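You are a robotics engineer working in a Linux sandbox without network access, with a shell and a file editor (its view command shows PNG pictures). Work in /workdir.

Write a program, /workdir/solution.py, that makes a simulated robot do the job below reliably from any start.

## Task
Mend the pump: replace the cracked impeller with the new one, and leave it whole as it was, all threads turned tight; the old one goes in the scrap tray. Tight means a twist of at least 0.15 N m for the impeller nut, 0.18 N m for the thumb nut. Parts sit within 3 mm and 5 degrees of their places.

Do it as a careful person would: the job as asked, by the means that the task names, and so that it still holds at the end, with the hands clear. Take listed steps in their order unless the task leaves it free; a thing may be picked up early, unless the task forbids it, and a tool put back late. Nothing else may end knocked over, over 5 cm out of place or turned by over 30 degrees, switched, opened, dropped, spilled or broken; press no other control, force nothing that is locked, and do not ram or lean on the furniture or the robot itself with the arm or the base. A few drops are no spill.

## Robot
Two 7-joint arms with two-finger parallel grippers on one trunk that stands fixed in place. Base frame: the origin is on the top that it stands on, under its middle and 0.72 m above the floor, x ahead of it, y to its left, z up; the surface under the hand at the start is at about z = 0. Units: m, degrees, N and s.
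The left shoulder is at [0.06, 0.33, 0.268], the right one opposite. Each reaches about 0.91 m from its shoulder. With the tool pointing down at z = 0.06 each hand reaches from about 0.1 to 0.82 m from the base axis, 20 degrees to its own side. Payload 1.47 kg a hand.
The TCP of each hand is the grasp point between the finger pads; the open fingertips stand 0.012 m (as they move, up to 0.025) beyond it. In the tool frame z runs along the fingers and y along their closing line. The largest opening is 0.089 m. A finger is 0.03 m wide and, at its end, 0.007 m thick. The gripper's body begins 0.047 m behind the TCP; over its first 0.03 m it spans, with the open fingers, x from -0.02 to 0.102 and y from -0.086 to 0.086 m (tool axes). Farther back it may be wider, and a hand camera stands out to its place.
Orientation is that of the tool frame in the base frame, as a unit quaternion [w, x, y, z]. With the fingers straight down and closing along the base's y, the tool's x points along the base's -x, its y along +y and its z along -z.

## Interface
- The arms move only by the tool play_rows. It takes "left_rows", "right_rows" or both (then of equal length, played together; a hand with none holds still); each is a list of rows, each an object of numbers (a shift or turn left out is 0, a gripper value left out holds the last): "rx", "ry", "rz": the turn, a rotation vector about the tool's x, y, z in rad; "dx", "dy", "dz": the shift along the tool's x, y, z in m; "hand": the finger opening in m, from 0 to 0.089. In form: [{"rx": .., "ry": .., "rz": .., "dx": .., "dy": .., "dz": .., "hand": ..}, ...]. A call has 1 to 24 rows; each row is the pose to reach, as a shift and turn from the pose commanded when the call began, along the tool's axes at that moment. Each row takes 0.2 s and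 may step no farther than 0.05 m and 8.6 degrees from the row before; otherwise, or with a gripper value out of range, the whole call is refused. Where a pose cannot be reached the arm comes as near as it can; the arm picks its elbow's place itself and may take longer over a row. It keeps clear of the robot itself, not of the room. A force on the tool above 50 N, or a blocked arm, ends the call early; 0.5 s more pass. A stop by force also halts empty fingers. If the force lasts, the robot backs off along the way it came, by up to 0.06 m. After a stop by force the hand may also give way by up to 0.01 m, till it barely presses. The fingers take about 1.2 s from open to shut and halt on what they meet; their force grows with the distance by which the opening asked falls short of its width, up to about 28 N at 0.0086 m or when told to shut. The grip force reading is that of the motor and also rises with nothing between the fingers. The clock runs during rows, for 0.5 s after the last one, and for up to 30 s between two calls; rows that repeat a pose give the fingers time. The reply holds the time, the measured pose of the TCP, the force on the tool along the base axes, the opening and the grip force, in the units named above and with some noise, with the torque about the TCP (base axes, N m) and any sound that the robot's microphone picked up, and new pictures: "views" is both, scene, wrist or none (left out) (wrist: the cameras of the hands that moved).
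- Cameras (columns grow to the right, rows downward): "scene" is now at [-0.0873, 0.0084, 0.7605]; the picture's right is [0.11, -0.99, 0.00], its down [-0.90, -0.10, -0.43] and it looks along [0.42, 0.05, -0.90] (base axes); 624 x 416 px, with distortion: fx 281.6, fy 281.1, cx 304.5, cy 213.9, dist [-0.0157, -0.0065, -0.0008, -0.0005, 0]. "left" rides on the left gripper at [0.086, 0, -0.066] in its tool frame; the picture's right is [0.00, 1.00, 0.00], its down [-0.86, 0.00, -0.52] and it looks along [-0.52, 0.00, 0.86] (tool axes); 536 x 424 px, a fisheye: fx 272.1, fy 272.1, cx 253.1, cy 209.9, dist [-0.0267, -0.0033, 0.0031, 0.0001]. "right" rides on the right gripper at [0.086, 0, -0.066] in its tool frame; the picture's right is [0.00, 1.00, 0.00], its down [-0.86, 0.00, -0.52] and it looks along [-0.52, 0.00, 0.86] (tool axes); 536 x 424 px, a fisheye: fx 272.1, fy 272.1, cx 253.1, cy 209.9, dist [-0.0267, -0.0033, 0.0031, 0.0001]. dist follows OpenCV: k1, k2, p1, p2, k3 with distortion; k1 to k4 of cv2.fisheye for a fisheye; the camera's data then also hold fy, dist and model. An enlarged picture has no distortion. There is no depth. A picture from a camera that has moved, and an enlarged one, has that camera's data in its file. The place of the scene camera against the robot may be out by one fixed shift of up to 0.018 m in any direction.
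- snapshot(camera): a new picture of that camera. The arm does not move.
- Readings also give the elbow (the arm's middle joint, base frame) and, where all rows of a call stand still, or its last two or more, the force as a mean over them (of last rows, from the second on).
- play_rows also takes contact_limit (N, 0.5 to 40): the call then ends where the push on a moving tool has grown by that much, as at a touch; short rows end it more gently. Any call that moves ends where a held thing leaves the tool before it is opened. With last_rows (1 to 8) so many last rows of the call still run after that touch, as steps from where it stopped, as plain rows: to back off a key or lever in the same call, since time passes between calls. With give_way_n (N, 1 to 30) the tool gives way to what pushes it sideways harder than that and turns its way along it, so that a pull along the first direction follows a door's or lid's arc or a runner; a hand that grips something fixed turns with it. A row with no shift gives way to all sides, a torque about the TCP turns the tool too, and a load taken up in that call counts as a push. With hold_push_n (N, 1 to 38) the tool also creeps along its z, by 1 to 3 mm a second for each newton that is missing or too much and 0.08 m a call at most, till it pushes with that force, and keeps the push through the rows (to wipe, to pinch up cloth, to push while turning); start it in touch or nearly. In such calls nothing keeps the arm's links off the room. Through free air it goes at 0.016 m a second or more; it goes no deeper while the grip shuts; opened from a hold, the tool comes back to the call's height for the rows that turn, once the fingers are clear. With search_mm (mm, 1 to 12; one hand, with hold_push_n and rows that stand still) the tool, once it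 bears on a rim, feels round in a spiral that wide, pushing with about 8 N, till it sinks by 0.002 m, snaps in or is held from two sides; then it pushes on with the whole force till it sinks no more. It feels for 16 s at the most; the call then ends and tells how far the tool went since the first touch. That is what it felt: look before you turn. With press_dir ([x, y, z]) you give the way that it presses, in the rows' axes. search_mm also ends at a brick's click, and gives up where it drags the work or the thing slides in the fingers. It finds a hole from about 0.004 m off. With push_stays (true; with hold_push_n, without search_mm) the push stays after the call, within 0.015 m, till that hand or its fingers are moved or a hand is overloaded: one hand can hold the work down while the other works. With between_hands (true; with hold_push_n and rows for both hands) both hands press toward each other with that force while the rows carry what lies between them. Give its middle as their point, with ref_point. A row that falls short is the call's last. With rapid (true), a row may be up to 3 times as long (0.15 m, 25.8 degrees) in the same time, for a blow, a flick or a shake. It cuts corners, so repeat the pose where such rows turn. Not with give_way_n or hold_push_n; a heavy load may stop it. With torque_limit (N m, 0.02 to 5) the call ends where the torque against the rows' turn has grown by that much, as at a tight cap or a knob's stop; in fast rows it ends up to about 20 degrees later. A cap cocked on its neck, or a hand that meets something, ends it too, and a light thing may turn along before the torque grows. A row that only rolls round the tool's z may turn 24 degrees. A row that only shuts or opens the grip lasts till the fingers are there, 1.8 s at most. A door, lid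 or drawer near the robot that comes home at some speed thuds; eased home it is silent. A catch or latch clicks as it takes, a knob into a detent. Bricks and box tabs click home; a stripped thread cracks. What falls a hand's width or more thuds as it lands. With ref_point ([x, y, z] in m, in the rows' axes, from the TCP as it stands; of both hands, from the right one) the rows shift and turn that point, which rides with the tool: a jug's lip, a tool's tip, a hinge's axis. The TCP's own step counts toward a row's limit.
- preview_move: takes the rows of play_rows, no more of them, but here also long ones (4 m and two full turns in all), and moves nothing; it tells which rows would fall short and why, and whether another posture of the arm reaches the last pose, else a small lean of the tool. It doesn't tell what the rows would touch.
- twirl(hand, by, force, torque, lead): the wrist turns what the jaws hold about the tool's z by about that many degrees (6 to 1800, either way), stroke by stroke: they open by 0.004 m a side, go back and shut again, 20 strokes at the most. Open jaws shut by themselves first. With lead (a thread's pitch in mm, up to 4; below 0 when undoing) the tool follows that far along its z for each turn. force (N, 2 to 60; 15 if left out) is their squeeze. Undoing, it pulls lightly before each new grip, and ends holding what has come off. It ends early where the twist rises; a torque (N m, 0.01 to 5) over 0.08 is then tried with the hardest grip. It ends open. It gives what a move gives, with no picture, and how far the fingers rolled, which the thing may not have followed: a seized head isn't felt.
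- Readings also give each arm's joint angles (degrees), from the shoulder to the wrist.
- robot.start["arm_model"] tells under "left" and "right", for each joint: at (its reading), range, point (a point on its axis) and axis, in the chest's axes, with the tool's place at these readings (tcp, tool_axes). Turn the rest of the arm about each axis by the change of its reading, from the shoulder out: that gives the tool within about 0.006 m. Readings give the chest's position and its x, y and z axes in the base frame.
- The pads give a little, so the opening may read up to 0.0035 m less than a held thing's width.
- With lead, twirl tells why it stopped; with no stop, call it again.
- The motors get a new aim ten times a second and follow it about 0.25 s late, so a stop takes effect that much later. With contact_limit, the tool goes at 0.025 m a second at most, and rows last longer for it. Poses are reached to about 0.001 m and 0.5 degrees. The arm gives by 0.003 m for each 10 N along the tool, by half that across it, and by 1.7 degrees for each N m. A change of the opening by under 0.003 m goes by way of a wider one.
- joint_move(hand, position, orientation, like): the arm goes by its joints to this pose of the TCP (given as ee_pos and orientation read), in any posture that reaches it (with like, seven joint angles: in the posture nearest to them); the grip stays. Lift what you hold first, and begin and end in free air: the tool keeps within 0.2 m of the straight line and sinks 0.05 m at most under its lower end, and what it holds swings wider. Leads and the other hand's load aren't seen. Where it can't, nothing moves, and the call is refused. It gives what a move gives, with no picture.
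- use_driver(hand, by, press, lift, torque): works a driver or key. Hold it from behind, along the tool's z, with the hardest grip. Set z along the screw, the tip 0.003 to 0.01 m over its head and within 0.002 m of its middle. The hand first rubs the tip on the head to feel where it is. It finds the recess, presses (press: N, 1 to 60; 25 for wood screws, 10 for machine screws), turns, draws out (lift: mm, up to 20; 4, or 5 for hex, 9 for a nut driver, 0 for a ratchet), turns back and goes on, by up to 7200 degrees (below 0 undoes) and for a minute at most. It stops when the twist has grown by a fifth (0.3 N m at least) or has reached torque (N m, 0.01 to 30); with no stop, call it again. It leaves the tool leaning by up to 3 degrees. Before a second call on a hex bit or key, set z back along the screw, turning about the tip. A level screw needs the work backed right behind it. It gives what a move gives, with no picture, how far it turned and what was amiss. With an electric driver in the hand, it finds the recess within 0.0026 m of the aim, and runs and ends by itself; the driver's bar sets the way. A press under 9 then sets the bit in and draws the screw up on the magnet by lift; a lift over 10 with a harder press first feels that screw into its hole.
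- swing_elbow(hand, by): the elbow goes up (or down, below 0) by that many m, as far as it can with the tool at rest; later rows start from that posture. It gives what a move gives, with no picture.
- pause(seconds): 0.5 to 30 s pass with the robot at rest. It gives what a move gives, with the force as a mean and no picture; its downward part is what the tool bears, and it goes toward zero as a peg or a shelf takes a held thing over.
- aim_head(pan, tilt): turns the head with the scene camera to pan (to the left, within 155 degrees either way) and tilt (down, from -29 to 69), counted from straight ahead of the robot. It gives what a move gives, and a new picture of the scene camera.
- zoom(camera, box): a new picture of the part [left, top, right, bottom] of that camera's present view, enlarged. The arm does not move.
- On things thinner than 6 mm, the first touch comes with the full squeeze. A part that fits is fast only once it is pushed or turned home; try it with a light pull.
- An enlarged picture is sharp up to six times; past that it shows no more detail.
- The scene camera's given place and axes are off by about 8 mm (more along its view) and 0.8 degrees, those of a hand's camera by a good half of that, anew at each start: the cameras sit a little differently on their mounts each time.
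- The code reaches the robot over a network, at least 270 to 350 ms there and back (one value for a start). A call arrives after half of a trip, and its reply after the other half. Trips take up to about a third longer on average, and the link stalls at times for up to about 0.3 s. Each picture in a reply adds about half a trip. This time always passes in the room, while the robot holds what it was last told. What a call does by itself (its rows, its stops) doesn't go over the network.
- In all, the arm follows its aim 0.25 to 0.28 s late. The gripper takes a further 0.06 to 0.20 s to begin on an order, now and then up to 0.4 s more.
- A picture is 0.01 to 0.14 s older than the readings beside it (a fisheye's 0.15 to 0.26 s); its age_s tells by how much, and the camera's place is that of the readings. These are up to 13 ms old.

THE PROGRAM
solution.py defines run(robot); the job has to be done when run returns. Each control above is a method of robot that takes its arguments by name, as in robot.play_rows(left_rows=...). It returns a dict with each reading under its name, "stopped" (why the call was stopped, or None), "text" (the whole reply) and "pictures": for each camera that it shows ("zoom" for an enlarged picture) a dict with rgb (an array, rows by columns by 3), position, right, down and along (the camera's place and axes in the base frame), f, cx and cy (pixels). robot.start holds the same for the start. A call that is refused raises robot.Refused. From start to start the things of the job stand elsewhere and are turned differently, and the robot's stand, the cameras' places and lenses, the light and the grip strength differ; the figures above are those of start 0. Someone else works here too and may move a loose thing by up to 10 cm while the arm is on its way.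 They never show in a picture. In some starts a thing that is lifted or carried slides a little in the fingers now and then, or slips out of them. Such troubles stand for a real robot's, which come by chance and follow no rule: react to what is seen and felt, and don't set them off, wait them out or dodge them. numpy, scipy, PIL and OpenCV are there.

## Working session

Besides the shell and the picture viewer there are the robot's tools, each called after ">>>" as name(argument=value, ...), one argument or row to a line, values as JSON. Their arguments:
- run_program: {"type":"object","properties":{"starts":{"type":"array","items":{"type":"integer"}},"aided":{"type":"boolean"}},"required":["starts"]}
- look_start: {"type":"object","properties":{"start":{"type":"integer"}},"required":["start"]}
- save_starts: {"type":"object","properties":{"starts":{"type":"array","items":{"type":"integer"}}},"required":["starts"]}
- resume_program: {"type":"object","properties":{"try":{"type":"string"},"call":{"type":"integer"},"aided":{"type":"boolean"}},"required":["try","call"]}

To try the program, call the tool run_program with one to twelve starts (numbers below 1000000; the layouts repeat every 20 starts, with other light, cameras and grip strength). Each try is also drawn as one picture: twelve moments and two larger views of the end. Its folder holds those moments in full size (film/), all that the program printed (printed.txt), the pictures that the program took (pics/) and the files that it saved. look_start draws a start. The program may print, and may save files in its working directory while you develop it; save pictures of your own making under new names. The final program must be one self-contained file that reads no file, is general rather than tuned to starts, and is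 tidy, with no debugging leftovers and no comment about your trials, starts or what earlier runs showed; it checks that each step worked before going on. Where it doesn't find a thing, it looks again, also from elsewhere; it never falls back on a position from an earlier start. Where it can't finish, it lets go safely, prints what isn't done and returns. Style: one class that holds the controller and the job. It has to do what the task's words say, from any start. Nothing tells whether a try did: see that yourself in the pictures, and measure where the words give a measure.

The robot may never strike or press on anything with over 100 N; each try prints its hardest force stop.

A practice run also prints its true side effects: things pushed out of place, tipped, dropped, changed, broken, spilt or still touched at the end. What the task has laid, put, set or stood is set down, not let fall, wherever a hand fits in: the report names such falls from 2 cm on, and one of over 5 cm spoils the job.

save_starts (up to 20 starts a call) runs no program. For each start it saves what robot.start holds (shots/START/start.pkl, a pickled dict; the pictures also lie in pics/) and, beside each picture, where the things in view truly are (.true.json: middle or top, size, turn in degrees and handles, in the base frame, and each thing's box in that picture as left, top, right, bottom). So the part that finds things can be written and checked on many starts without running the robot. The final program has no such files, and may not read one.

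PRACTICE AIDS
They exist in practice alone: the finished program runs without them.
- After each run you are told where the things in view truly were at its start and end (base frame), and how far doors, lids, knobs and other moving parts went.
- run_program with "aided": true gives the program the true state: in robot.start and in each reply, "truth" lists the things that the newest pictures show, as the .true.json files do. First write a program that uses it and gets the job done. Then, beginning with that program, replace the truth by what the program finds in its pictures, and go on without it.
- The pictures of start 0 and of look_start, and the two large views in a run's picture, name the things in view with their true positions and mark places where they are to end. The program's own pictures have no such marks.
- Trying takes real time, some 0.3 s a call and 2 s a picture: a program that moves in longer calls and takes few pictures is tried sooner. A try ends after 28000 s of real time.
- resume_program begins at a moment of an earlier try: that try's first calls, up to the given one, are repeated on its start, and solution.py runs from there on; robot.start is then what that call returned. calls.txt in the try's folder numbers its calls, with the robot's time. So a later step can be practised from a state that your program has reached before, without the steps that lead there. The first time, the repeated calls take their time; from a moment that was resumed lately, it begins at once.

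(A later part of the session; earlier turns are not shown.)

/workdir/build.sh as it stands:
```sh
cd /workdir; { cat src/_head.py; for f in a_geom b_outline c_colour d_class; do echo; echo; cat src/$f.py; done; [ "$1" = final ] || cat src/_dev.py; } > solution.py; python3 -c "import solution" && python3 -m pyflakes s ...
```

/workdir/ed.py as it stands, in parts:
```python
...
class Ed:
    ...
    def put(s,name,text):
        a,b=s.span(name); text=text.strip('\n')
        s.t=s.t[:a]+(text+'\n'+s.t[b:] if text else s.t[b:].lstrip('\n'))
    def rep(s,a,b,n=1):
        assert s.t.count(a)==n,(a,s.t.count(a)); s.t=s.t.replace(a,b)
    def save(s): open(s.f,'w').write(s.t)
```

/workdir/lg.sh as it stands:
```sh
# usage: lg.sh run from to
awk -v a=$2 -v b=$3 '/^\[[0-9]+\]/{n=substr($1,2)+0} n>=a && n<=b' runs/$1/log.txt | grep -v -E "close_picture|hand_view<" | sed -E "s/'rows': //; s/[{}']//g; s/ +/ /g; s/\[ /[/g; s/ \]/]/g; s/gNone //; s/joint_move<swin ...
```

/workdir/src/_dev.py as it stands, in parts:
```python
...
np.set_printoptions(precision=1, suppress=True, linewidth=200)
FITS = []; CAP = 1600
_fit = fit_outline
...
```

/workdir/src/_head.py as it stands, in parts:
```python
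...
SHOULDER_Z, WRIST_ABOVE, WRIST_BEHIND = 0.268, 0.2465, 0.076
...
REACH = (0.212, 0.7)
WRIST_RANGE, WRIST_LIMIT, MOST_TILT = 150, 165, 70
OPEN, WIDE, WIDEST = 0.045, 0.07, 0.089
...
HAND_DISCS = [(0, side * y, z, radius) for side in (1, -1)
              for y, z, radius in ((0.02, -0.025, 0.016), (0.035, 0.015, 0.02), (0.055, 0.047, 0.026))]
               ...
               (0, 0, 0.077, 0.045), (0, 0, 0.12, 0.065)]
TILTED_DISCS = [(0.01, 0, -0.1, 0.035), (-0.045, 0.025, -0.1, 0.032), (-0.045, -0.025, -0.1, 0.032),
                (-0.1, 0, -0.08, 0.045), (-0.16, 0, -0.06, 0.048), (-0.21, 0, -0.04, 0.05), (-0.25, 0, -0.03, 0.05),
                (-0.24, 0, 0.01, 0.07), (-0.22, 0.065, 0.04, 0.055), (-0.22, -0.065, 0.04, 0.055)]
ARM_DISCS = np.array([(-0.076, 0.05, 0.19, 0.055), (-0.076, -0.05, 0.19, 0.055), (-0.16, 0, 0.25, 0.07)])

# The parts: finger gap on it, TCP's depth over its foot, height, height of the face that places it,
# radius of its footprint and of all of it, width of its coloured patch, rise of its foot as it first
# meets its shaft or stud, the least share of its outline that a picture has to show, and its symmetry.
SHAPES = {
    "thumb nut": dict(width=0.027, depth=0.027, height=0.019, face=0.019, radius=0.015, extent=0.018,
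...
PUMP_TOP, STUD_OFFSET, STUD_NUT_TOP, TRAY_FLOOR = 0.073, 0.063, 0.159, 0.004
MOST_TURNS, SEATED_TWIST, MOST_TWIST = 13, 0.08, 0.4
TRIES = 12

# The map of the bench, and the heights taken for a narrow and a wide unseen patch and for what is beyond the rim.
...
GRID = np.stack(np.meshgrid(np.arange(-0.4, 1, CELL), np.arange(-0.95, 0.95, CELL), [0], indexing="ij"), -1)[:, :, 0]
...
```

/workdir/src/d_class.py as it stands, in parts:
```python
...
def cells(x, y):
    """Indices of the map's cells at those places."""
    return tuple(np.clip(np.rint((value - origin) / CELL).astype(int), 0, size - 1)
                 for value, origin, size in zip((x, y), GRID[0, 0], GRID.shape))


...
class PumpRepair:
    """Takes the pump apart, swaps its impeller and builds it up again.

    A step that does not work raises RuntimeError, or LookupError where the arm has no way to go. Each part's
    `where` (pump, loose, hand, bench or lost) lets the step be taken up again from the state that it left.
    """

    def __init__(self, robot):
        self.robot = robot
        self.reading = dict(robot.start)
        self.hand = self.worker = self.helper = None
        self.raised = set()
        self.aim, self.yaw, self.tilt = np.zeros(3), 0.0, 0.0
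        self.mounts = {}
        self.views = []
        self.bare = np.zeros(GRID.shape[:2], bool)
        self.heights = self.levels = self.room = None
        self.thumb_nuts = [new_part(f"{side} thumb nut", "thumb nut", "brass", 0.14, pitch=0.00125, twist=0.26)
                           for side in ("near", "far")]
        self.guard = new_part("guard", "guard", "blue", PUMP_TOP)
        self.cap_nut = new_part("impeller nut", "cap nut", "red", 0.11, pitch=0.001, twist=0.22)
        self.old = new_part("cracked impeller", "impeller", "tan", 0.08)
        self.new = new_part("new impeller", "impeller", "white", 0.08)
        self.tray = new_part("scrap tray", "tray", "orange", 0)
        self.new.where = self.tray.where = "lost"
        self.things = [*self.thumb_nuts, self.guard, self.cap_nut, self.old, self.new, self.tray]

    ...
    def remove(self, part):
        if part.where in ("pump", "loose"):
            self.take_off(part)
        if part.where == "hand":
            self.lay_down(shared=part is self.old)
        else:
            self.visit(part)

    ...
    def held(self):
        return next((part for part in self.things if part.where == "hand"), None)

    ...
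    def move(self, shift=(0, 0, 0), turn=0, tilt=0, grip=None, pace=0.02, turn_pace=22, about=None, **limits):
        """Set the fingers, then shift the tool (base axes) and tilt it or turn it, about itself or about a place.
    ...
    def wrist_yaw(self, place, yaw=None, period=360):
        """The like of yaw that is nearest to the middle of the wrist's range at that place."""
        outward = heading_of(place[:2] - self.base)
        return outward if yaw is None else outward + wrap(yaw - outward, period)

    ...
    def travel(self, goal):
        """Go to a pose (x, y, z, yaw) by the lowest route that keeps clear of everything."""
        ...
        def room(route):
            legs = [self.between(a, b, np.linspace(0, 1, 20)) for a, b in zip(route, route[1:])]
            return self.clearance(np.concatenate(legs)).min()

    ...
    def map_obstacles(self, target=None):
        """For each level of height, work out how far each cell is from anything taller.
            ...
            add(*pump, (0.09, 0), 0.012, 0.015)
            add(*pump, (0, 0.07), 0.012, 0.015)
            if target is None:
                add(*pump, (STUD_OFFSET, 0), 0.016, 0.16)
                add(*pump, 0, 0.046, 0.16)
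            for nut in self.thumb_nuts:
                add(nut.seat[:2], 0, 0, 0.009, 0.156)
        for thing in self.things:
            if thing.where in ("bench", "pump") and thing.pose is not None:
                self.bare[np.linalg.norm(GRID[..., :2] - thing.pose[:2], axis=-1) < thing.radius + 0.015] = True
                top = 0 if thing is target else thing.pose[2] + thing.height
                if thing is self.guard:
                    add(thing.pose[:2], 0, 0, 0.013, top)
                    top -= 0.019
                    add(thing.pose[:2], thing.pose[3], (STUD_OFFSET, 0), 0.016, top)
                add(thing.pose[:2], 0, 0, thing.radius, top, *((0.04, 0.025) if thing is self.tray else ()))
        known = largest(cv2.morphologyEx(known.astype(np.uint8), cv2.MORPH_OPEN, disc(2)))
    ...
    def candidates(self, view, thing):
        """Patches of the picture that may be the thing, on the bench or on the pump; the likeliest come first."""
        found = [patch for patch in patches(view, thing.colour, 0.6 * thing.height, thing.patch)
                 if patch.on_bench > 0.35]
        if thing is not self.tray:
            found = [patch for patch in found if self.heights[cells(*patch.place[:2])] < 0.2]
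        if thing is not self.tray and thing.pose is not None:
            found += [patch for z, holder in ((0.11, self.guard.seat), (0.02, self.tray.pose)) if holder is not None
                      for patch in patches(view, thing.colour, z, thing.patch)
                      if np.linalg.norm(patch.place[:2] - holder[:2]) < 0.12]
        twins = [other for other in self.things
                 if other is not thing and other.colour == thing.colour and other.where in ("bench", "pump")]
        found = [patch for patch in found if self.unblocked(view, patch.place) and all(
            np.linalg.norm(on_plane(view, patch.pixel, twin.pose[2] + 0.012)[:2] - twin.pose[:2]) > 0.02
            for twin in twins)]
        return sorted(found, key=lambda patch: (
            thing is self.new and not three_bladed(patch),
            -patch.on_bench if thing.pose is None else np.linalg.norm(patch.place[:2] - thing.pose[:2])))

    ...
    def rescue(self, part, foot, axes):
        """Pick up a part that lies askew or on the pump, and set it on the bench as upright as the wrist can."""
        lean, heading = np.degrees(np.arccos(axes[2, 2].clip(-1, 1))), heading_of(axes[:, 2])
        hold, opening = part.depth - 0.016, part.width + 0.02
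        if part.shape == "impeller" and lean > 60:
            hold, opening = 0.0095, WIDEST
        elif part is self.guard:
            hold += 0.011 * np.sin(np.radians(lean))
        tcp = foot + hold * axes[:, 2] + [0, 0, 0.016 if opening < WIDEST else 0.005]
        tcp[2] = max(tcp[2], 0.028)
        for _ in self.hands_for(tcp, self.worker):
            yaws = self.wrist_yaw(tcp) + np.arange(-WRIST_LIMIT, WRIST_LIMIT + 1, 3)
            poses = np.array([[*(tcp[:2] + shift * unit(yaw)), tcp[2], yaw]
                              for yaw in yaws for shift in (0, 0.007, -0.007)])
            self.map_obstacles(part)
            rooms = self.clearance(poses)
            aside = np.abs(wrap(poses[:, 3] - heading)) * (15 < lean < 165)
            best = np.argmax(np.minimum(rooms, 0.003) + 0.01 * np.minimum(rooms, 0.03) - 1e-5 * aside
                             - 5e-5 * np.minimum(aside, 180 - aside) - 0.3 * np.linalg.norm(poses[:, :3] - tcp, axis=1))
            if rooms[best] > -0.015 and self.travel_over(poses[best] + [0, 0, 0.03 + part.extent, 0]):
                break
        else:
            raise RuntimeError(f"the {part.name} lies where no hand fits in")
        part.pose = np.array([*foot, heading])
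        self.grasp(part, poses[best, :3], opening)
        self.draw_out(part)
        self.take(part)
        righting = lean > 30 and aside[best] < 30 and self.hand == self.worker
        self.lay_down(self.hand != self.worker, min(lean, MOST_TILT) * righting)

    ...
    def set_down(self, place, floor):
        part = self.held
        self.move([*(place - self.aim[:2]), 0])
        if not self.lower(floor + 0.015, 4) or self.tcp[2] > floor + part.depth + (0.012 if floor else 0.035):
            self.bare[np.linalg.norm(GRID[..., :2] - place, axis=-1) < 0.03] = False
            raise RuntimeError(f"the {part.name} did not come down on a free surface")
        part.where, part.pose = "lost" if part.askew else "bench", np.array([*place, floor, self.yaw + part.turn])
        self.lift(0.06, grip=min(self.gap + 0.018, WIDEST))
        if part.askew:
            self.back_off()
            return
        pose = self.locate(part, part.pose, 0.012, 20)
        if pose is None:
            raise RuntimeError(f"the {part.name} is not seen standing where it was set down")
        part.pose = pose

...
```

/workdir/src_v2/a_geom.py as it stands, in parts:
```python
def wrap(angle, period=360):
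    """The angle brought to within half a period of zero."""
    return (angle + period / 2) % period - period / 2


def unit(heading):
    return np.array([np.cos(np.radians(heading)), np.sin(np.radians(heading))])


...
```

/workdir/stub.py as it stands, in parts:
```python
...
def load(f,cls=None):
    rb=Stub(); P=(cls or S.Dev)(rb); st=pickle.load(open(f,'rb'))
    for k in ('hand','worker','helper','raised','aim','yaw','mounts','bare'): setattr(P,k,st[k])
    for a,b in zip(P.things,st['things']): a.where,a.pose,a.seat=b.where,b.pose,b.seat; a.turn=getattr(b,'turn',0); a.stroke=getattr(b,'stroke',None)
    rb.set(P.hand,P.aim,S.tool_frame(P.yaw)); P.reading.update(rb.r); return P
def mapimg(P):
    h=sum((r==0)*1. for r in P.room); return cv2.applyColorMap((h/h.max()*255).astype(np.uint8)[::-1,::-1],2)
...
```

View /workdir/start0/pics/000_scene.png

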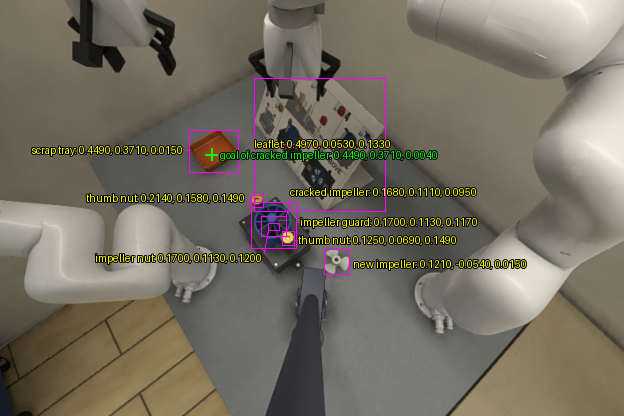

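```bash
cd /workdir && cat t12.py stub.py ed.py lf.sh
```

```text
# simulate lay-down spots for each run's layout, then check a tilt spot exists for each part at each stage
from stub import *
import glob
T=[]
for d in sorted(glob.glob('runs/'+sys.argv[1])):
    st=sorted(glob.glob(d+'/state*')); P=load(st[min(3,len(st)-1)],S.PumpRepair); P.hand=P.worker; P.raised={P.helper}; out=[]; zs=[]
    P.swing_to=lambda s:(zs.append(s[2]),setattr(P,'aim',s[:3].copy()),setattr(P,'yaw',s[3]))
    def tilt(p):
        w,p.where,p.askew,p.turn=p.where,'hand',True,0
        try: s=P.free_spot(tilted=True); out.append('%2.0f'%(P.clearance(s,True)[0]*1000))
        except RuntimeError: s=None; out.append('--')
        p.where,p.askew=w,False; return s
    info=[]
    for p in (*P.thumb_nuts,P.guard,P.cap_nut,P.old):
        P.aim=np.array([*p.seat[:2],.18+p.depth]); P.yaw=P.wrist_yaw(P.aim)+150 if hasattr(p,'pitch') else P.wrist_yaw(P.aim,p.seat[3],180)
        tilt(p); p.where='hand'; p.turn=p.seat[3]-P.yaw; s=P.free_spot(p is P.old); r=P.clearance(s)[0]; zs.clear(); P.travel(s+[0,0,.04,0])
        info.append('(%.0f,%.0f r%.0f z%.0f)'%(*s[:2]*1000,r*1000,max(zs)*1000)); p.where='bench'; p.pose=np.array([*s[:2],0,s[3]+p.turn])
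    P.map_obstacles(); im=mapimg(P)
    for p in (P.new,P.cap_nut,P.guard,*P.thumb_nuts):
        s=tilt(p); p.where='pump'; p.pose=p.seat.copy()
        px=lambda q:(int((.95-q[1])/.005),int((1-q[0])/.005))
        if s is not None and p is P.cap_nut: cv2.line(im,px(s),px(s[:2]-.25*S.unit(s[3])),(255,255,255))
    print(d[9:].ljust(9),' '.join(out),' '.join(info)); T.append(im[20:250])
T+=[T[0]*0]*(-len(T)%4); cv2.imwrite('pics/m.png',np.vstack([np.hstack(T[i:i+4]) for i in range(0,len(T),4)]))
import pickle, numpy as np, cv2, time, sys
import solution as S
from scipy.spatial.transform import Rotation as R
class Stub:
    class Refused(Exception): pass
    def __init__(s):
        s.start=pickle.load(open('shots/0/start.pkl','rb')); s.r=dict(s.start); s.r['text']=''; s.floor=.027; s.w=.025
    def set(s,h,p,A): s.r[h+'_ee_pos']=list(p); s.r[h+'_orientation']=list(np.roll(R.from_matrix(A).as_quat(),1))
    def joint_move(s,hand,position,orientation,like): s.r[hand+'_ee_pos']=position; s.r[hand+'_orientation']=orientation; s.r['stopped']=None; return dict(s.r)
    def pause(s,**k): return dict(s.r,stopped=None)
    def preview_move(s,**k): return dict(text='every row is in reach',stopped=None)
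    def play_rows(s,left_rows=None,right_rows=None,**k):
        h='left' if left_rows else 'right'; rows=left_rows or right_rows; assert len(rows)<=24,len(rows)
        p=np.array(s.r[h+'_ee_pos']); A=R.from_quat(np.roll(s.r[h+'_orientation'],-1)).as_matrix(); s.r['stopped']=None
        for r in rows:
            if 'hand' in r: assert 0<=r['hand']<=.089; s.r[h+'_finger_gap']=max(r['hand'],s.w)
        r=rows[-1]; q=p+A@[r.get(x,0) for x in('dx','dy','dz')]
        if q[2]<s.floor and 'contact_limit' in k: q[2]=s.floor; s.r['stopped']='touch'
        if k.get('torque_limit',0)>.2: s.r['stopped']='torque measured'
        s.set(h,q,A@R.from_rotvec([r.get(x,0) for x in('rx','ry','rz')]).as_matrix()); return dict(s.r)
def load(f,cls=None):
    rb=Stub(); P=(cls or S.Dev)(rb); st=pickle.load(open(f,'rb'))
    for k in ('hand','worker','helper','raised','aim','yaw','mounts','bare'): setattr(P,k,st[k])
    for a,b in zip(P.things,st['things']): a.where,a.pose,a.seat=b.where,b.pose,b.seat; a.turn=getattr(b,'turn',0); a.stroke=getattr(b,'stroke',None)
    rb.set(P.hand,P.aim,S.tool_frame(P.yaw)); P.reading.update(rb.r); return P
def mapimg(P):
    h=sum((r==0)*1. for r in P.room); return cv2.applyColorMap((h/h.max()*255).astype(np.uint8)[::-1,::-1],2)
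if __name__=='__main__':
    P=load('runs/014_start0/state_313.pkl'); P.cap_nut.where='lost'; t=time.time()
    P.map_obstacles(); print('map',time.time()-t); cv2.imwrite('pics/map.png',mapimg(P))
    P.rescue(P.cap_nut,np.array([.259,-.094,.0125]),S.turned([-90,0,0])); print(time.time()-t)
    P.cap_nut.where='bench'; P.locate=lambda p,g,*a: np.array(g,float); P.cap_nut.stroke=[-74,226]; P.on_thread=lambda r: True
    P.pick_up(P.cap_nut,P.worker); P.robot.floor=.144; P.screw_on(P.cap_nut)
    F = pickle.load(open('runs/014_start3/fits.pkl','rb'))
    for i in (3,4,14,23,26,29):
        v,shape,guess,a,k,pose,share=F[i]; v['rgb']=cv2.imdecode(v['jpg'],1); S.fit_outline(v,shape,guess,*a)
    import json
    from PIL import Image
    seen={}
    for n in ('378','406','413','421'):
        c=json.load(open(f'runs/014_start0/pics/{n}_right.json')); c['rgb']=np.array(Image.open(f'runs/014_start0/pics/{n}_right.png').convert('RGB')); c['position']=np.array(c['position'])
        P.reading['right_elbow']=[.06,-.33,.55]; P.reading['left_elbow']=[.06,.33,.55]
        v=P.wide_view({'pictures':{'right':c}},'right'); P.cap_nut.pose=np.array([.25,-.08,0,0])
        for p in P.things[:-1]:
            cs=P.candidates(v,p)
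            if cs: seen.setdefault(p.name,(p,[]))[1].append(cs[0])
    for p,s in seen.values():
        if len(s)>1: t=time.time(); print(p.name,p.pose*1000); S.fit_solid(s,p.shape); print(time.time()-t)
    c=json.load(open('runs/014_start0/pics/390_scene.json')); v=dict(c); v['position']=np.array(c['position']); v['axes']=np.column_stack([c['right'],c['down'],c['along']])
    print(1000*(S.on_plane(v,[(251.7,57.5),(355.8,139.2)],.265)-S.on_plane(v,[(230,143.3),(310,221.7)],0)))
import re
class Ed:
    def __init__(s,f='src/d_class.py'): s.f=f; s.t=open(f).read()
    def span(s,name):
        m=re.search(r'^( *)def %s\('%name,s.t,re.M); assert m,name
        e=re.compile(r'\n\n+(?= {0,%d}\S)'%len(m.group(1))).search(s.t,m.end())
        return m.start(), (e.start()+1 if e else len(s.t))
    def put(s,name,text):
        a,b=s.span(name); text=text.strip('\n')
        s.t=s.t[:a]+(text+'\n'+s.t[b:] if text else s.t[b:].lstrip('\n'))
    def rep(s,a,b,n=1):
        assert s.t.count(a)==n,(a,s.t.count(a)); s.t=s.t.replace(a,b)
    def save(s): open(s.f,'w').write(s.t)
# usage: lf.sh run from to [width] : compact log
bash lg.sh $1 $2 $3 400 | sed -E 's/\((left|right) hand\): the force on the tool changed.*//; s/stopped in row/stop/; s/ Tz [-0-9.]+//; s/\[hardest press.*//; s/\((left|right) hand\)//' | grep -v hands_for | cut -c1-${4:-140}; echo
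```

```bash
cd /workdir && cp -r src src_v3a && cat > /tmp/p1.py <<'EOF'
from ed import Ed
e=Ed('src/_head.py')
a=e.t.index('TILTED_DISCS = '); b=e.t.index('ARM_DISCS = ')
e.t=e.t[:a]+e.t[b:]
e.rep('''(-0.16, 0, 0.25, 0.07)])
''','''(-0.16, 0, 0.25, 0.07)])
# The same for a hand that tilts and goes down to the bench, with the distance back along the tool for x.
TILTED_DISCS = [(-0.01, 0, -0.1, 0.035), (0.048, 0.025, -0.116, 0.032), (0.048, -0.025, -0.116, 0.032),
                (0.106, 0, -0.116, 0.045), (0.17, 0, -0.118, 0.048), (0.223, 0, -0.118, 0.05), (0.266, 0, -0.12, 0.05),
                (0.255, 0, -0.077, 0.07), (0.234, 0.065, -0.04, 0.055), (0.234, -0.065, -0.04, 0.055)]
''')
e.rep('WRIST_RANGE, WRIST_LIMIT, MOST_TILT = 150, 165, 70','WRIST_RANGE, WRIST_LIMIT, TILTS = 150, 165, (70, 60, 50)')
e.save()
e=Ed()
e.put('clearance','''
    def clearance(self, poses, tilt=0):
        """The sideways room left round the hand, its wrist and its load at each pose (x, y, z, yaw)."""
        poses = np.atleast_2d(poses)
        up, back = unit(tilt)
        discs = HAND_DISCS + [(-way * back, y, z + way * up, radius) for way, y, z, radius in TILTED_DISCS if tilt]
        if self.held:
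            discs.append((0, 0, -self.held.depth, 1.4 * self.held.extent if self.held.askew else self.held.radius))
        if self.held is self.guard:
            discs += [(*(side * STUD_OFFSET * unit(self.guard.turn)), -0.035, 0.018) for side in (1, -1)]
        discs = np.array(discs)
        places, yaws = poses[:, :1] + 1j * poses[:, 1:2], np.exp(1j * np.radians(poses[:, 3:]))
        wrists = places - WRIST_ABOVE * back * yaws
        outward = np.exp(1j * np.angle(wrists - complex(*self.base)))
        spots = np.hstack([places + yaws * (discs[:, :2] @ [1, 1j]), wrists + outward * (ARM_DISCS[:, :2] @ [1, 1j])])
        discs = np.vstack([discs, ARM_DISCS - [0, 0, 0.21 * (1 - up), 0]])
        level = np.maximum(np.searchsorted(self.levels, poses[:, 2:3] + discs[:, 2] - 0.006) - 1, 0)
        return (self.room[(level, *cells(spots.real, spots.imag))] - discs[:, 3]).min(1)
''')
e.rep('''        self.lay_down(self.hand != self.worker, min(lean, MOST_TILT) * righting)''','''        self.lay_down(self.hand != self.worker, np.minimum(lean, TILTS) if righting else [0])''')
e.put('free_spot','''
    def free_spot(self, shared, tilt):
        """The best pose at which to set the held part on the bench, and its merit; a shared spot is one for both arms."""
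        part, places = self.held, GRID[::4, ::4, :2].reshape(-1, 2)
        own, other = (np.linalg.norm(places - self.base * [1, side], axis=1) for side in (1, -1))
        places = places[(places[:, 0] > (0.05 if tilt else 0.15)) & (own > (0.23 if tilt else 0.27)) & (own < 0.6)
                        & (other > 0.27) & (other < (0.62 if shared else 2))]
        z = 0.08 + part.extent if tilt else part.depth
        poses = np.array([[*place, z, self.wrist_yaw(place) + side * turn]
                          for place in places for turn in range(60 if tilt else 0, 151, 15) for side in (1, -1)
                          if tilt or not part.askew or abs(wrap(side * turn + part.turn)) < 130])
        rooms = self.clearance(poses, tilt)
        costs = 1e-5 * np.abs(poses[:, 3] - self.yaw) + 0.08 * np.linalg.norm(poses[:, :2] - self.aim[:2], axis=1)
        if tilt:
            wrists = poses[:, :2] - WRIST_ABOVE * unit(tilt)[1] * unit(poses[:, 3]).T
            rooms[np.abs(np.linalg.norm(wrists - self.base, axis=1) - 0.4) > 0.18] = -1
            costs += 0.1 * np.maximum(0.08 - wrists[:, 0], 0) + 0.0015 * (TILTS[0] - tilt)
        elif part.askew:
            # The next grip has to be along the part's axis.
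            rooms = np.minimum(rooms, self.clearance(poses + [0, 0, 0, part.turn]))
        on_the_way = np.linspace([*self.aim, self.yaw], poses * [1, 1, 0, 1] + [0, 0, self.aim[2], 0], 6)[1:]
        costs += 0.02 * (np.min([self.clearance(stops) for stops in on_the_way], 0) < -0.02)
        for spot in self.bad_spots:
            costs += 0.03 * (np.linalg.norm(poses[:, :2] - spot[:2], axis=1) < 0.05)
        merits = np.where(rooms > 0.003, np.minimum(rooms, 0.015) + np.minimum(rooms, 0.045) - costs, -np.inf)
        return poses[merits.argmax()], merits.max()
''')
e.put('lay_down','''
    def lay_down(self, shared=False, tilts=(0,)):
        """Set the held part on a free spot, with the hand at one of these tilts."""
        self.map_obstacles()
        spot, merit, tilt = max(((*self.free_spot(shared, tilt), tilt) for tilt in tilts), key=lambda way: way[1])
        if merit == -np.inf:
            raise RuntimeError("there is no free spot on the bench")
        self.bad_spots.append(spot)
        self.travel(spot + [0, 0, 0 if tilt else 0.04, 0])
        self.move(tilt=tilt)
        self.set_down(spot[:2], 0)
        self.bad_spots.pop()
''')
e.rep("        self.views = []\n","        self.views, self.bad_spots = [], []\n")
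e.save()
EOF
PYTHONPATH=. python3 /tmp/p1.py && bash build.sh
cat > t12.py <<'EOF'
# simulate lay-down spots for each run's layout, then check a tilt spot exists for each part at each stage
from stub import *
import glob
T=[]
for d in sorted(glob.glob('runs/'+sys.argv[1])):
    st=sorted(glob.glob(d+'/state*')); P=load(st[min(3,len(st)-1)],S.PumpRepair); P.hand=P.worker; P.raised={P.helper}; out=[]; zs=[]
    P.swing_to=lambda s:(zs.append(s[2]),setattr(P,'aim',s[:3].copy()),setattr(P,'yaw',s[3]))
    def tilt(p):
        w,p.where,p.askew,p.turn=p.where,'hand',True,0; P.map_obstacles(); a=P.aim.copy(); P.aim[2]=.1
        s,m,t=max(((*P.free_spot(False,t),t) for t in S.TILTS),key=lambda w:w[1]); P.aim=a
        if m>-9: out.append('%d/%2.0f%s'%(t//10,P.clearance(s,t)[0]*1000,'b' if (s[:2]-.23*S.unit(s[3]))[0]<0 else ' '))
        else: s=None; out.append('-----')
        p.where,p.askew=w,False; return s
    info=[]
    for p in (*P.thumb_nuts,P.guard,P.cap_nut,P.old):
        P.aim=np.array([*p.seat[:2],.18+p.depth]); P.yaw=P.wrist_yaw(P.aim)+150 if hasattr(p,'pitch') else P.wrist_yaw(P.aim,p.seat[3],180)
        tilt(p); p.where='hand'; p.turn=p.seat[3]-P.yaw; P.map_obstacles(); t0=time.time(); s=P.free_spot(p is P.old,0)[0]; dt=time.time()-t0; r=P.clearance(s)[0]; zs.clear(); P.travel(s+[0,0,.04,0])
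        info.append('(%.0f,%.0f r%.0f z%.0f)'%(*s[:2]*1000,r*1000,max(zs)*1000)); p.where='bench'; p.pose=np.array([*s[:2],0,s[3]+p.turn])
    P.map_obstacles(); im=mapimg(P)
    for p in (P.new,P.cap_nut,P.guard,*P.thumb_nuts):
        s=tilt(p); p.where='pump'; p.pose=p.seat.copy()
        px=lambda q:(int((.95-q[1])/.005),int((1-q[0])/.005))
        if s is not None and p is P.cap_nut: cv2.line(im,px(s),px(s[:2]-.25*S.unit(s[3])),(255,255,255))
    print(d[9:].ljust(9),' '.join(out),' '.join(info),'%.2f'%dt); T.append(im[20:250])
T+=[T[0]*0]*(-len(T)%4); cv2.imwrite('pics/m.png',np.vstack([np.hstack(T[i:i+4]) for i in range(0,len(T),4)]))
EOF
python3 t12.py '015_*'
```

```text
1450 solution.py
start0    6/38  6/42  7/42  ----- 5/14  6/22  7/21b 7/42  7/42  7/42  (220,-110 r46 z207) (340,190 r48 z177) (320,-230 r50 z384) (220,-10 r23 z208) (340,110 r19 z214) 0.03
start10   7/45  7/55  7/45  7/46  7/44  7/49  7/49  7/54  7/52  7/52  (320,10 r46 z207) (400,150 r47 z177) (420,50 r44 z244) (320,-70 r45 z138) (420,-110 r47 z154) 0.03
start13   7/49  7/45  7/45  7/54  7/51  7/50  7/46  7/55  7/46  7/46  (320,50 r49 z177) (340,190 r45 z177) (420,110 r50 z244) (280,-50 r46 z158) (380,-50 r46 z194) 0.03
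start14   7/41  7/37  7/39  6/40  6/45  7/27  5/32  7/39  7/30  7/30  (220,-110 r48 z177) (300,190 r48 z137) (320,-50 r48 z264) (360,130 r46 z158) (320,-210 r47 z174) 0.03
start15   7/34  7/32  7/27  7/16  6/47  7/16  5/25  6/46  7/28  7/28  (240,-50 r46 z177) (380,-170 r48 z177) (340,-70 r44 z264) (220,30 r48 z138) (220,110 r32 z114) 0.03
start16   7/46  7/23  7/45  6/14  6/24  6/22  6/14  7/45  6/38  7/26  (180,-50 r49 z207) (240,-110 r46 z157) (320,-190 r48 z384) (320,210 r27 z178) (240,-50 r12 z194) 0.03
start17   7/33  7/32  7/35  7/17  7/24  6/25  6/30  7/35  7/50  7/50  (220,-90 r48 z67) (280,10 r45 z207) (340,-90 r52 z244) (180,-50 r26 z178) (300,90 r28 z194) 0.03
start18   6/38  6/45  7/45  5/ 5  6/12  6/27  7/21b 7/45  7/40  7/40  (220,-90 r55 z117) (340,170 r47 z177) (320,-230 r47 z384) (400,150 r38 z158) (320,70 r31 z214) 0.03
start19   7/48  7/50  7/45  7/51  7/48  7/46  7/51  7/45  7/48  7/48  (360,90 r45 z177) (440,110 r47 z177) (360,-30 r47 z244) (480,30 r45 z158) (260,-130 r45 z134) 0.03
start4    7/38  7/43  7/54  7/12  7/24  7/34  7/34  7/47  7/46  7/49  (260,30 r45 z177) (320,-30 r46 z207) (360,-130 r48 z204) (180,10 r29 z178) (380,150 r22 z214) 0.03
start6    7/46  7/42  7/45  7/48  7/48  7/48  7/48  7/43  7/46  7/46  (180,-70 r55 z157) (380,30 r51 z207) (300,-50 r50 z244) (440,130 r42 z178) (440,-50 r48 z194) 0.04
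start9    7/51  7/48  7/35  6/ 8  6/15  7/10b 7/10b 7/46  7/51  7/46  (200,-10 r47 z157) (280,-10 r45 z157) (240,-110 r48 z184) (340,-170 r47 z238) (400,150 r29 z214) 0.04
```

View /workdir/pics/m.png

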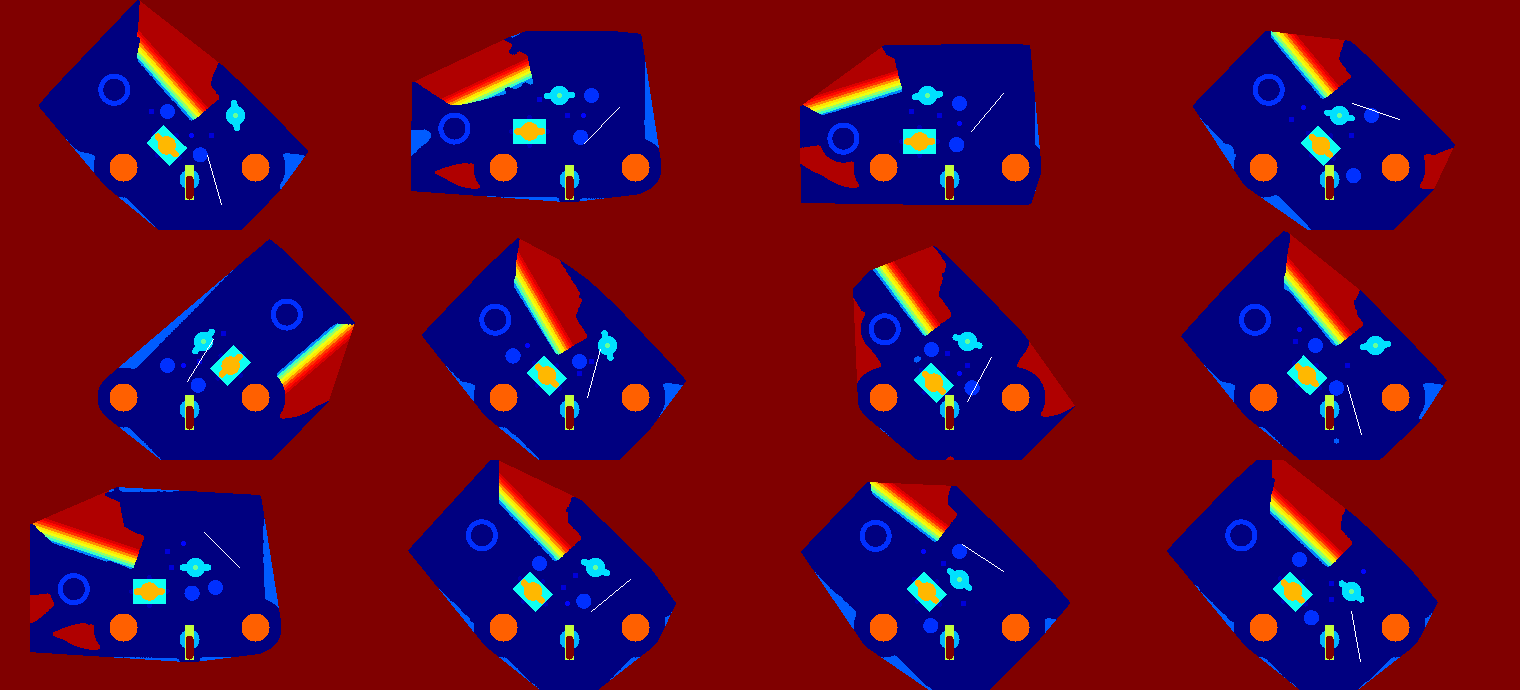

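```bash
cd /workdir && cat > /tmp/p2.py <<'EOF'
from ed import Ed
e=Ed()
e.rep('np.minimum(rooms, 0.015) + np.minimum(rooms, 0.045) - costs','np.interp(rooms, (0, 0.015, 0.025, 0.045), (0, 0.04, 0.05, 0.054)) - costs')
e.rep('''        merits = np.where(rooms > 0.003, np.interp(rooms, (0, 0.015, 0.025, 0.045), (0, 0.04, 0.05, 0.054)) - costs, -np.inf)
''','''        merits = np.interp(rooms, (0.003, 0.015, 0.025, 0.045), (0, 0.035, 0.045, 0.049), left=-np.inf) - costs
''')
e.rep('''            if thing.where in ("bench", "pump") and thing.pose is not None:''','''            if thing.where in AT_REST and thing.pose is not None:''')
e.rep('''other.where in ("bench", "pump")]''','''other.where in AT_REST]''')
e.rep('''"lost" if part.askew else "bench", np''','''"lying" if part.askew else "bench", np''')
e.rep('''`where` (pump, loose, hand, bench or lost) lets the step be taken up again from the state that it left.''','''`where` (pump, loose, hand, bench, lying or lost) lets the step be taken up again from the state that it left.''')
e.save()
e=Ed('src/_head.py')
e.rep('TRIES = 12\n','AT_REST = ("pump", "bench", "lying")\nTRIES = 12\n'); e.save()
EOF
PYTHONPATH=. python3 /tmp/p2.py && bash build.sh && python3 t12.py '015_*'
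```

```text
1451 solution.py
start0    7/20  7/18  7/20  ----- ----- 7/21b 7/21b 7/35  7/30  7/30  (220,-70 r39 z207) (340,190 r48 z177) (280,-170 r44 z284) (220,-10 r23 z208) (340,110 r19 z214) 0.03
start10   7/40  7/44  7/45  7/46  7/34  7/41  7/41  7/67  7/43  7/43  (320,10 r46 z207) (380,130 r44 z207) (420,30 r44 z244) (180,30 r29 z178) (320,-90 r41 z154) 0.03
start13   7/41  7/39  7/45  7/48  7/43  7/41  7/41  7/55  7/41  7/41  (280,-30 r44 z207) (340,190 r45 z177) (340,90 r41 z264) (240,-110 r45 z138) (380,-70 r51 z194) 0.03
start14   7/41  7/37  7/39  6/24  7/27  7/27  6/33  7/39  7/37  7/37  (220,-110 r48 z177) (300,190 r44 z137) (320,-50 r48 z264) (320,110 r33 z178) (400,150 r39 z174) 0.03
start15   7/18  7/25  7/27  7/16  7/16  7/16  7/16  7/26  7/20  7/20  (240,-50 r46 z177) (380,-170 r48 z177) (340,-70 r44 z264) (200,30 r41 z138) (280,50 r28 z154) 0.03
start16   7/46  7/23  7/25  7/12b 7/12b 7/12b 7/12b 7/45  7/18  7/18  (180,-50 r49 z207) (320,210 r27 z177) (260,-130 r40 z324) (320,-250 r42 z298) (400,-170 r25 z334) 0.03
start17   7/33  7/27  7/27  7/16  7/29  7/29  7/12b 7/27  7/25  7/32  (220,-90 r48 z67) (280,50 r38 z177) (320,-50 r48 z244) (180,-50 r26 z178) (320,190 r24 z174) 0.03
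start18   7/25  7/21  7/21  7/21  7/31  6/37  7/21b 7/45  7/21b 7/21b (220,-30 r41 z207) (340,170 r47 z177) (320,70 r22 z264) (220,-110 r52 z138) (280,-170 r36 z214) 0.03
start19   7/48  7/50  7/45  7/49  7/43  7/45  7/45  7/45  7/45  7/45  (360,90 r45 z177) (440,110 r47 z177) (360,-10 r42 z244) (380,170 r23 z208) (160,50 r20 z194) 0.03
start4    7/30  7/43  7/33  7/40  7/27  7/40  7/30  7/33  7/48  7/29  (260,30 r45 z177) (320,30 r31 z177) (160,30 r22 z264) (300,-50 r44 z208) (380,150 r22 z214) 0.04
start6    7/46  7/42  7/45  7/30  7/30  7/42  7/42  7/43  7/28  7/28  (180,-50 r42 z177) (400,150 r40 z177) (320,-30 r42 z264) (420,70 r35 z178) (440,-30 r35 z194) 0.03
start9    7/51  7/25  7/31  7/40  7/45  7/27  7/25  7/47  7/25  7/25  (200,10 r37 z177) (280,-10 r45 z157) (380,130 r19 z264) (180,-70 r43 z138) (280,-110 r52 z154) 0.03
```

```bash
cd /workdir && sed -i 's/CAP = 1600/CAP = 1900/; s/if name == .joint_move.: st += . q %s. % np.array(R\[k\[.hand.\] + ._joint angles.\]).astype(int)/if name == "joint_move" or (self.tilt or rows and rows[0][-1].get("ry")) and st: st += " q %s" % np.array(R[k.get("hand", h) + "_joint angles"]).astype(int)/' src/_dev.py && grep -n "q %s" src/_dev.py && sed -i 's/S.fit_solid(s,p.shape)/S.fit_solid(s,p.shape,[0])/; s/P.cap_nut.stroke=\[-74,226\]/P.trace=lambda p,g,*a:(0,0,np.array(g,float)); P.cap_nut.stroke=[-74,226]/' stub.py && bash build.sh && python3 stub.py 2>&1 | cut -c1-170 | awk 'NR<16 || /LIE|FIT|Error|Trace|line/' | head -50
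```

```text
36:        if name == "joint_move" or (self.tilt or rows and rows[0][-1].get("ry")) and st: st += " q %s" % np.array(R[k.get("hand", h) + "_joint angles"]).astype(int)
1451 solution.py
map 0.11611437797546387
[1] 0 joint_move<swing_to<travel  r [259.  -82.  189.5] yaw 87 F [-0.4, 0.1, 0.4] Tz 0.0 gap 88.8 q [  47    8    4   87    0   83 -128]  ['']
[2] 0 move<grasp<rescue {'rows': '2 g0.044 [ 0. -0.  0. -0.]'} r [259.  -82.  189.5] yaw 87 F [-0.4, 0.1, 0.4] Tz 0.0 gap 44.0  ['']
[3] 0 move<lift<lower {'contact_limit': 5, 'rows': '22 gNone [  0.   0. 161.  -0.]'} r [259.  -82.   28.5] yaw 87 F [-0.4, 0.1, 0.4] Tz 0.0 gap 44.0  ['']
[4] 0 move<grasp<rescue {'rows': '1 g0 [ 0.  0.  0. -0.]'} r [259.  -82.   28.5] yaw 87 F [-0.4, 0.1, 0.4] Tz 0.0 gap 25.0  ['']
[5] 0 move<lift<draw_out {'contact_limit': 14, 'rows': '6 gNone [  0.   0. -30.  -0.]'} r [259.  -82.   58.5] yaw 87 F [-0.4, 0.1, 0.4] Tz 0.0 gap 25.0  ['']
[6] 0 move<lift<back_off {'rows': '2 gNone [  0.   0. -20.  -0.]'} r [259.  -82.   78.5] yaw 87 F [-0.4, 0.1, 0.4] Tz 0.0 gap 25.0  ['']
[7] 0 joint_move<swing_to<travel  r [120. -90.  96.] yaw 16 F [-0.4, 0.1, 0.4] Tz 0.0 gap 25.0 q [  47    8    4   87    0   83 -128]  ['']
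[8] 0 move<lay_down<rescue {'rows': '12 gNone [ 0.  0.  0. -0. 70.]'} r [120. -90.  96.] yaw 16 F [-0.4, 0.1, 0.4] Tz 0.0 gap 25.0 q [  47    8    4   87    0   83 -128] 
[9] 0 move<lift<lower {'contact_limit': 4, 'rows': '17 gNone [-76.1   0.   27.7  -0. ]'} r [120. -90.  27.] yaw 16 F [-0.4, 0.1, 0.4] Tz 0.0 gap 25.0 q [  47    8    4   
[10] 0 move<lift<set_down {'rows': '4 g0.043 [ 56.4   0.  -20.5  -0. ]'} r [120. -90.  87.] yaw 16 F [-0.4, 0.1, 0.4] Tz 0.0 gap 43.0 q [  47    8    4   87    0   83 -12
[11] 0 move<lift<back_off {'rows': '4 gNone [ 68.6   0.  -25.   -0. ]'} r [120. -90. 160.] yaw 16 F [-0.4, 0.1, 0.4] Tz 0.0 gap 43.0 q [  47    8    4   87    0   83 -128
[12] 0 move<back_off<set_down {'rows': '12 gNone [  0.   0.   0.  -0. -70.]'} r [120. -90. 160.] yaw 16 F [-0.4, 0.1, 0.4] Tz 0.0 gap 43.0 q [  47    8    4   87    0   8
1.12044095993042
[13] 0 move<hands_for<hover {'rows': '1 g0.07 [ 0.  0.  0. -0.]'} r [120. -90. 160.] yaw 16 F [-0.4, 0.1, 0.4] Tz 0.0 gap 70.0  ['']
[21] 0 move<line_up<start_thread {'rows': '3 gNone [ 0. -0. 45. -0.]'} r [170.5 113.7 163. ] yaw -134 F [-0.4, 0.1, 0.4] Tz 0.0 gap 25.0  ['']
   FIT 0 thumb nut at [320.5 195.9 144.1] d [-2.   3.4  4.1] [45.2  1.   0.6] q 0.96
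   FIT 1 thumb nut at [233.8 107.2 145.1] d [1.4 4.2 5.1] [45.2  1.9  1.1] q 0.52
   FIT 2 thumb nut at [319.9 193.8 140.9] d [0.  1.  0.9] [44.8  1.7 -0.5] q 0.90
   FIT 3 impeller at [274.2 150.4 180.7] d [-0.5  2.   1.1] [-19.6   2.2  -0.3] q 0.56
   FIT 4 cap nut at [274.3 147.8 183. ] d [-1.5 -0.6  1.1] [89.7 -2.5  3.3] q 0.79
   FIT 5 guard at [273.5 148.4 179.6] d [-0.8 -0.3 -0.1] [45.   0.1  0.1] q 0.70
   LIE 0 thumb nut 3 foot [ 321.9 -246.7   22.7] lean 165 head -86 q 0.93 []
   LIE 1 thumb nut 4 foot [ 321.9 -246.7   22.7] lean 165 head -86 q 0.93 []
   LIE 2 thumb nut 4 foot [ 219.  -108.7    1. ] lean 10 head 42 q 0.94 []
   LIE 3 guard 3 foot [318.5 215.9   6.7] lean 8 head -61 q 0.92 []
   LIE 4 cap nut 4 foot [265.5 -91.5  14.1] lean 90 head 120 q 0.92 []
   LIE 5 impeller 4 foot [221.2 -29.6   0.2] lean 2 head -30 q 0.91 []
   LIE 6 impeller 2 foot [173.6 113.6  80.4] lean 1 head 154 q 0.75 []
   LIE 7 impeller 3 foot [173.6 113.6  80.4] lean 1 head 154 q 0.75 []
   LIE 8 impeller 4 foot [173.6 113.6  80.4] lean 1 head 154 q 0.75 []
```

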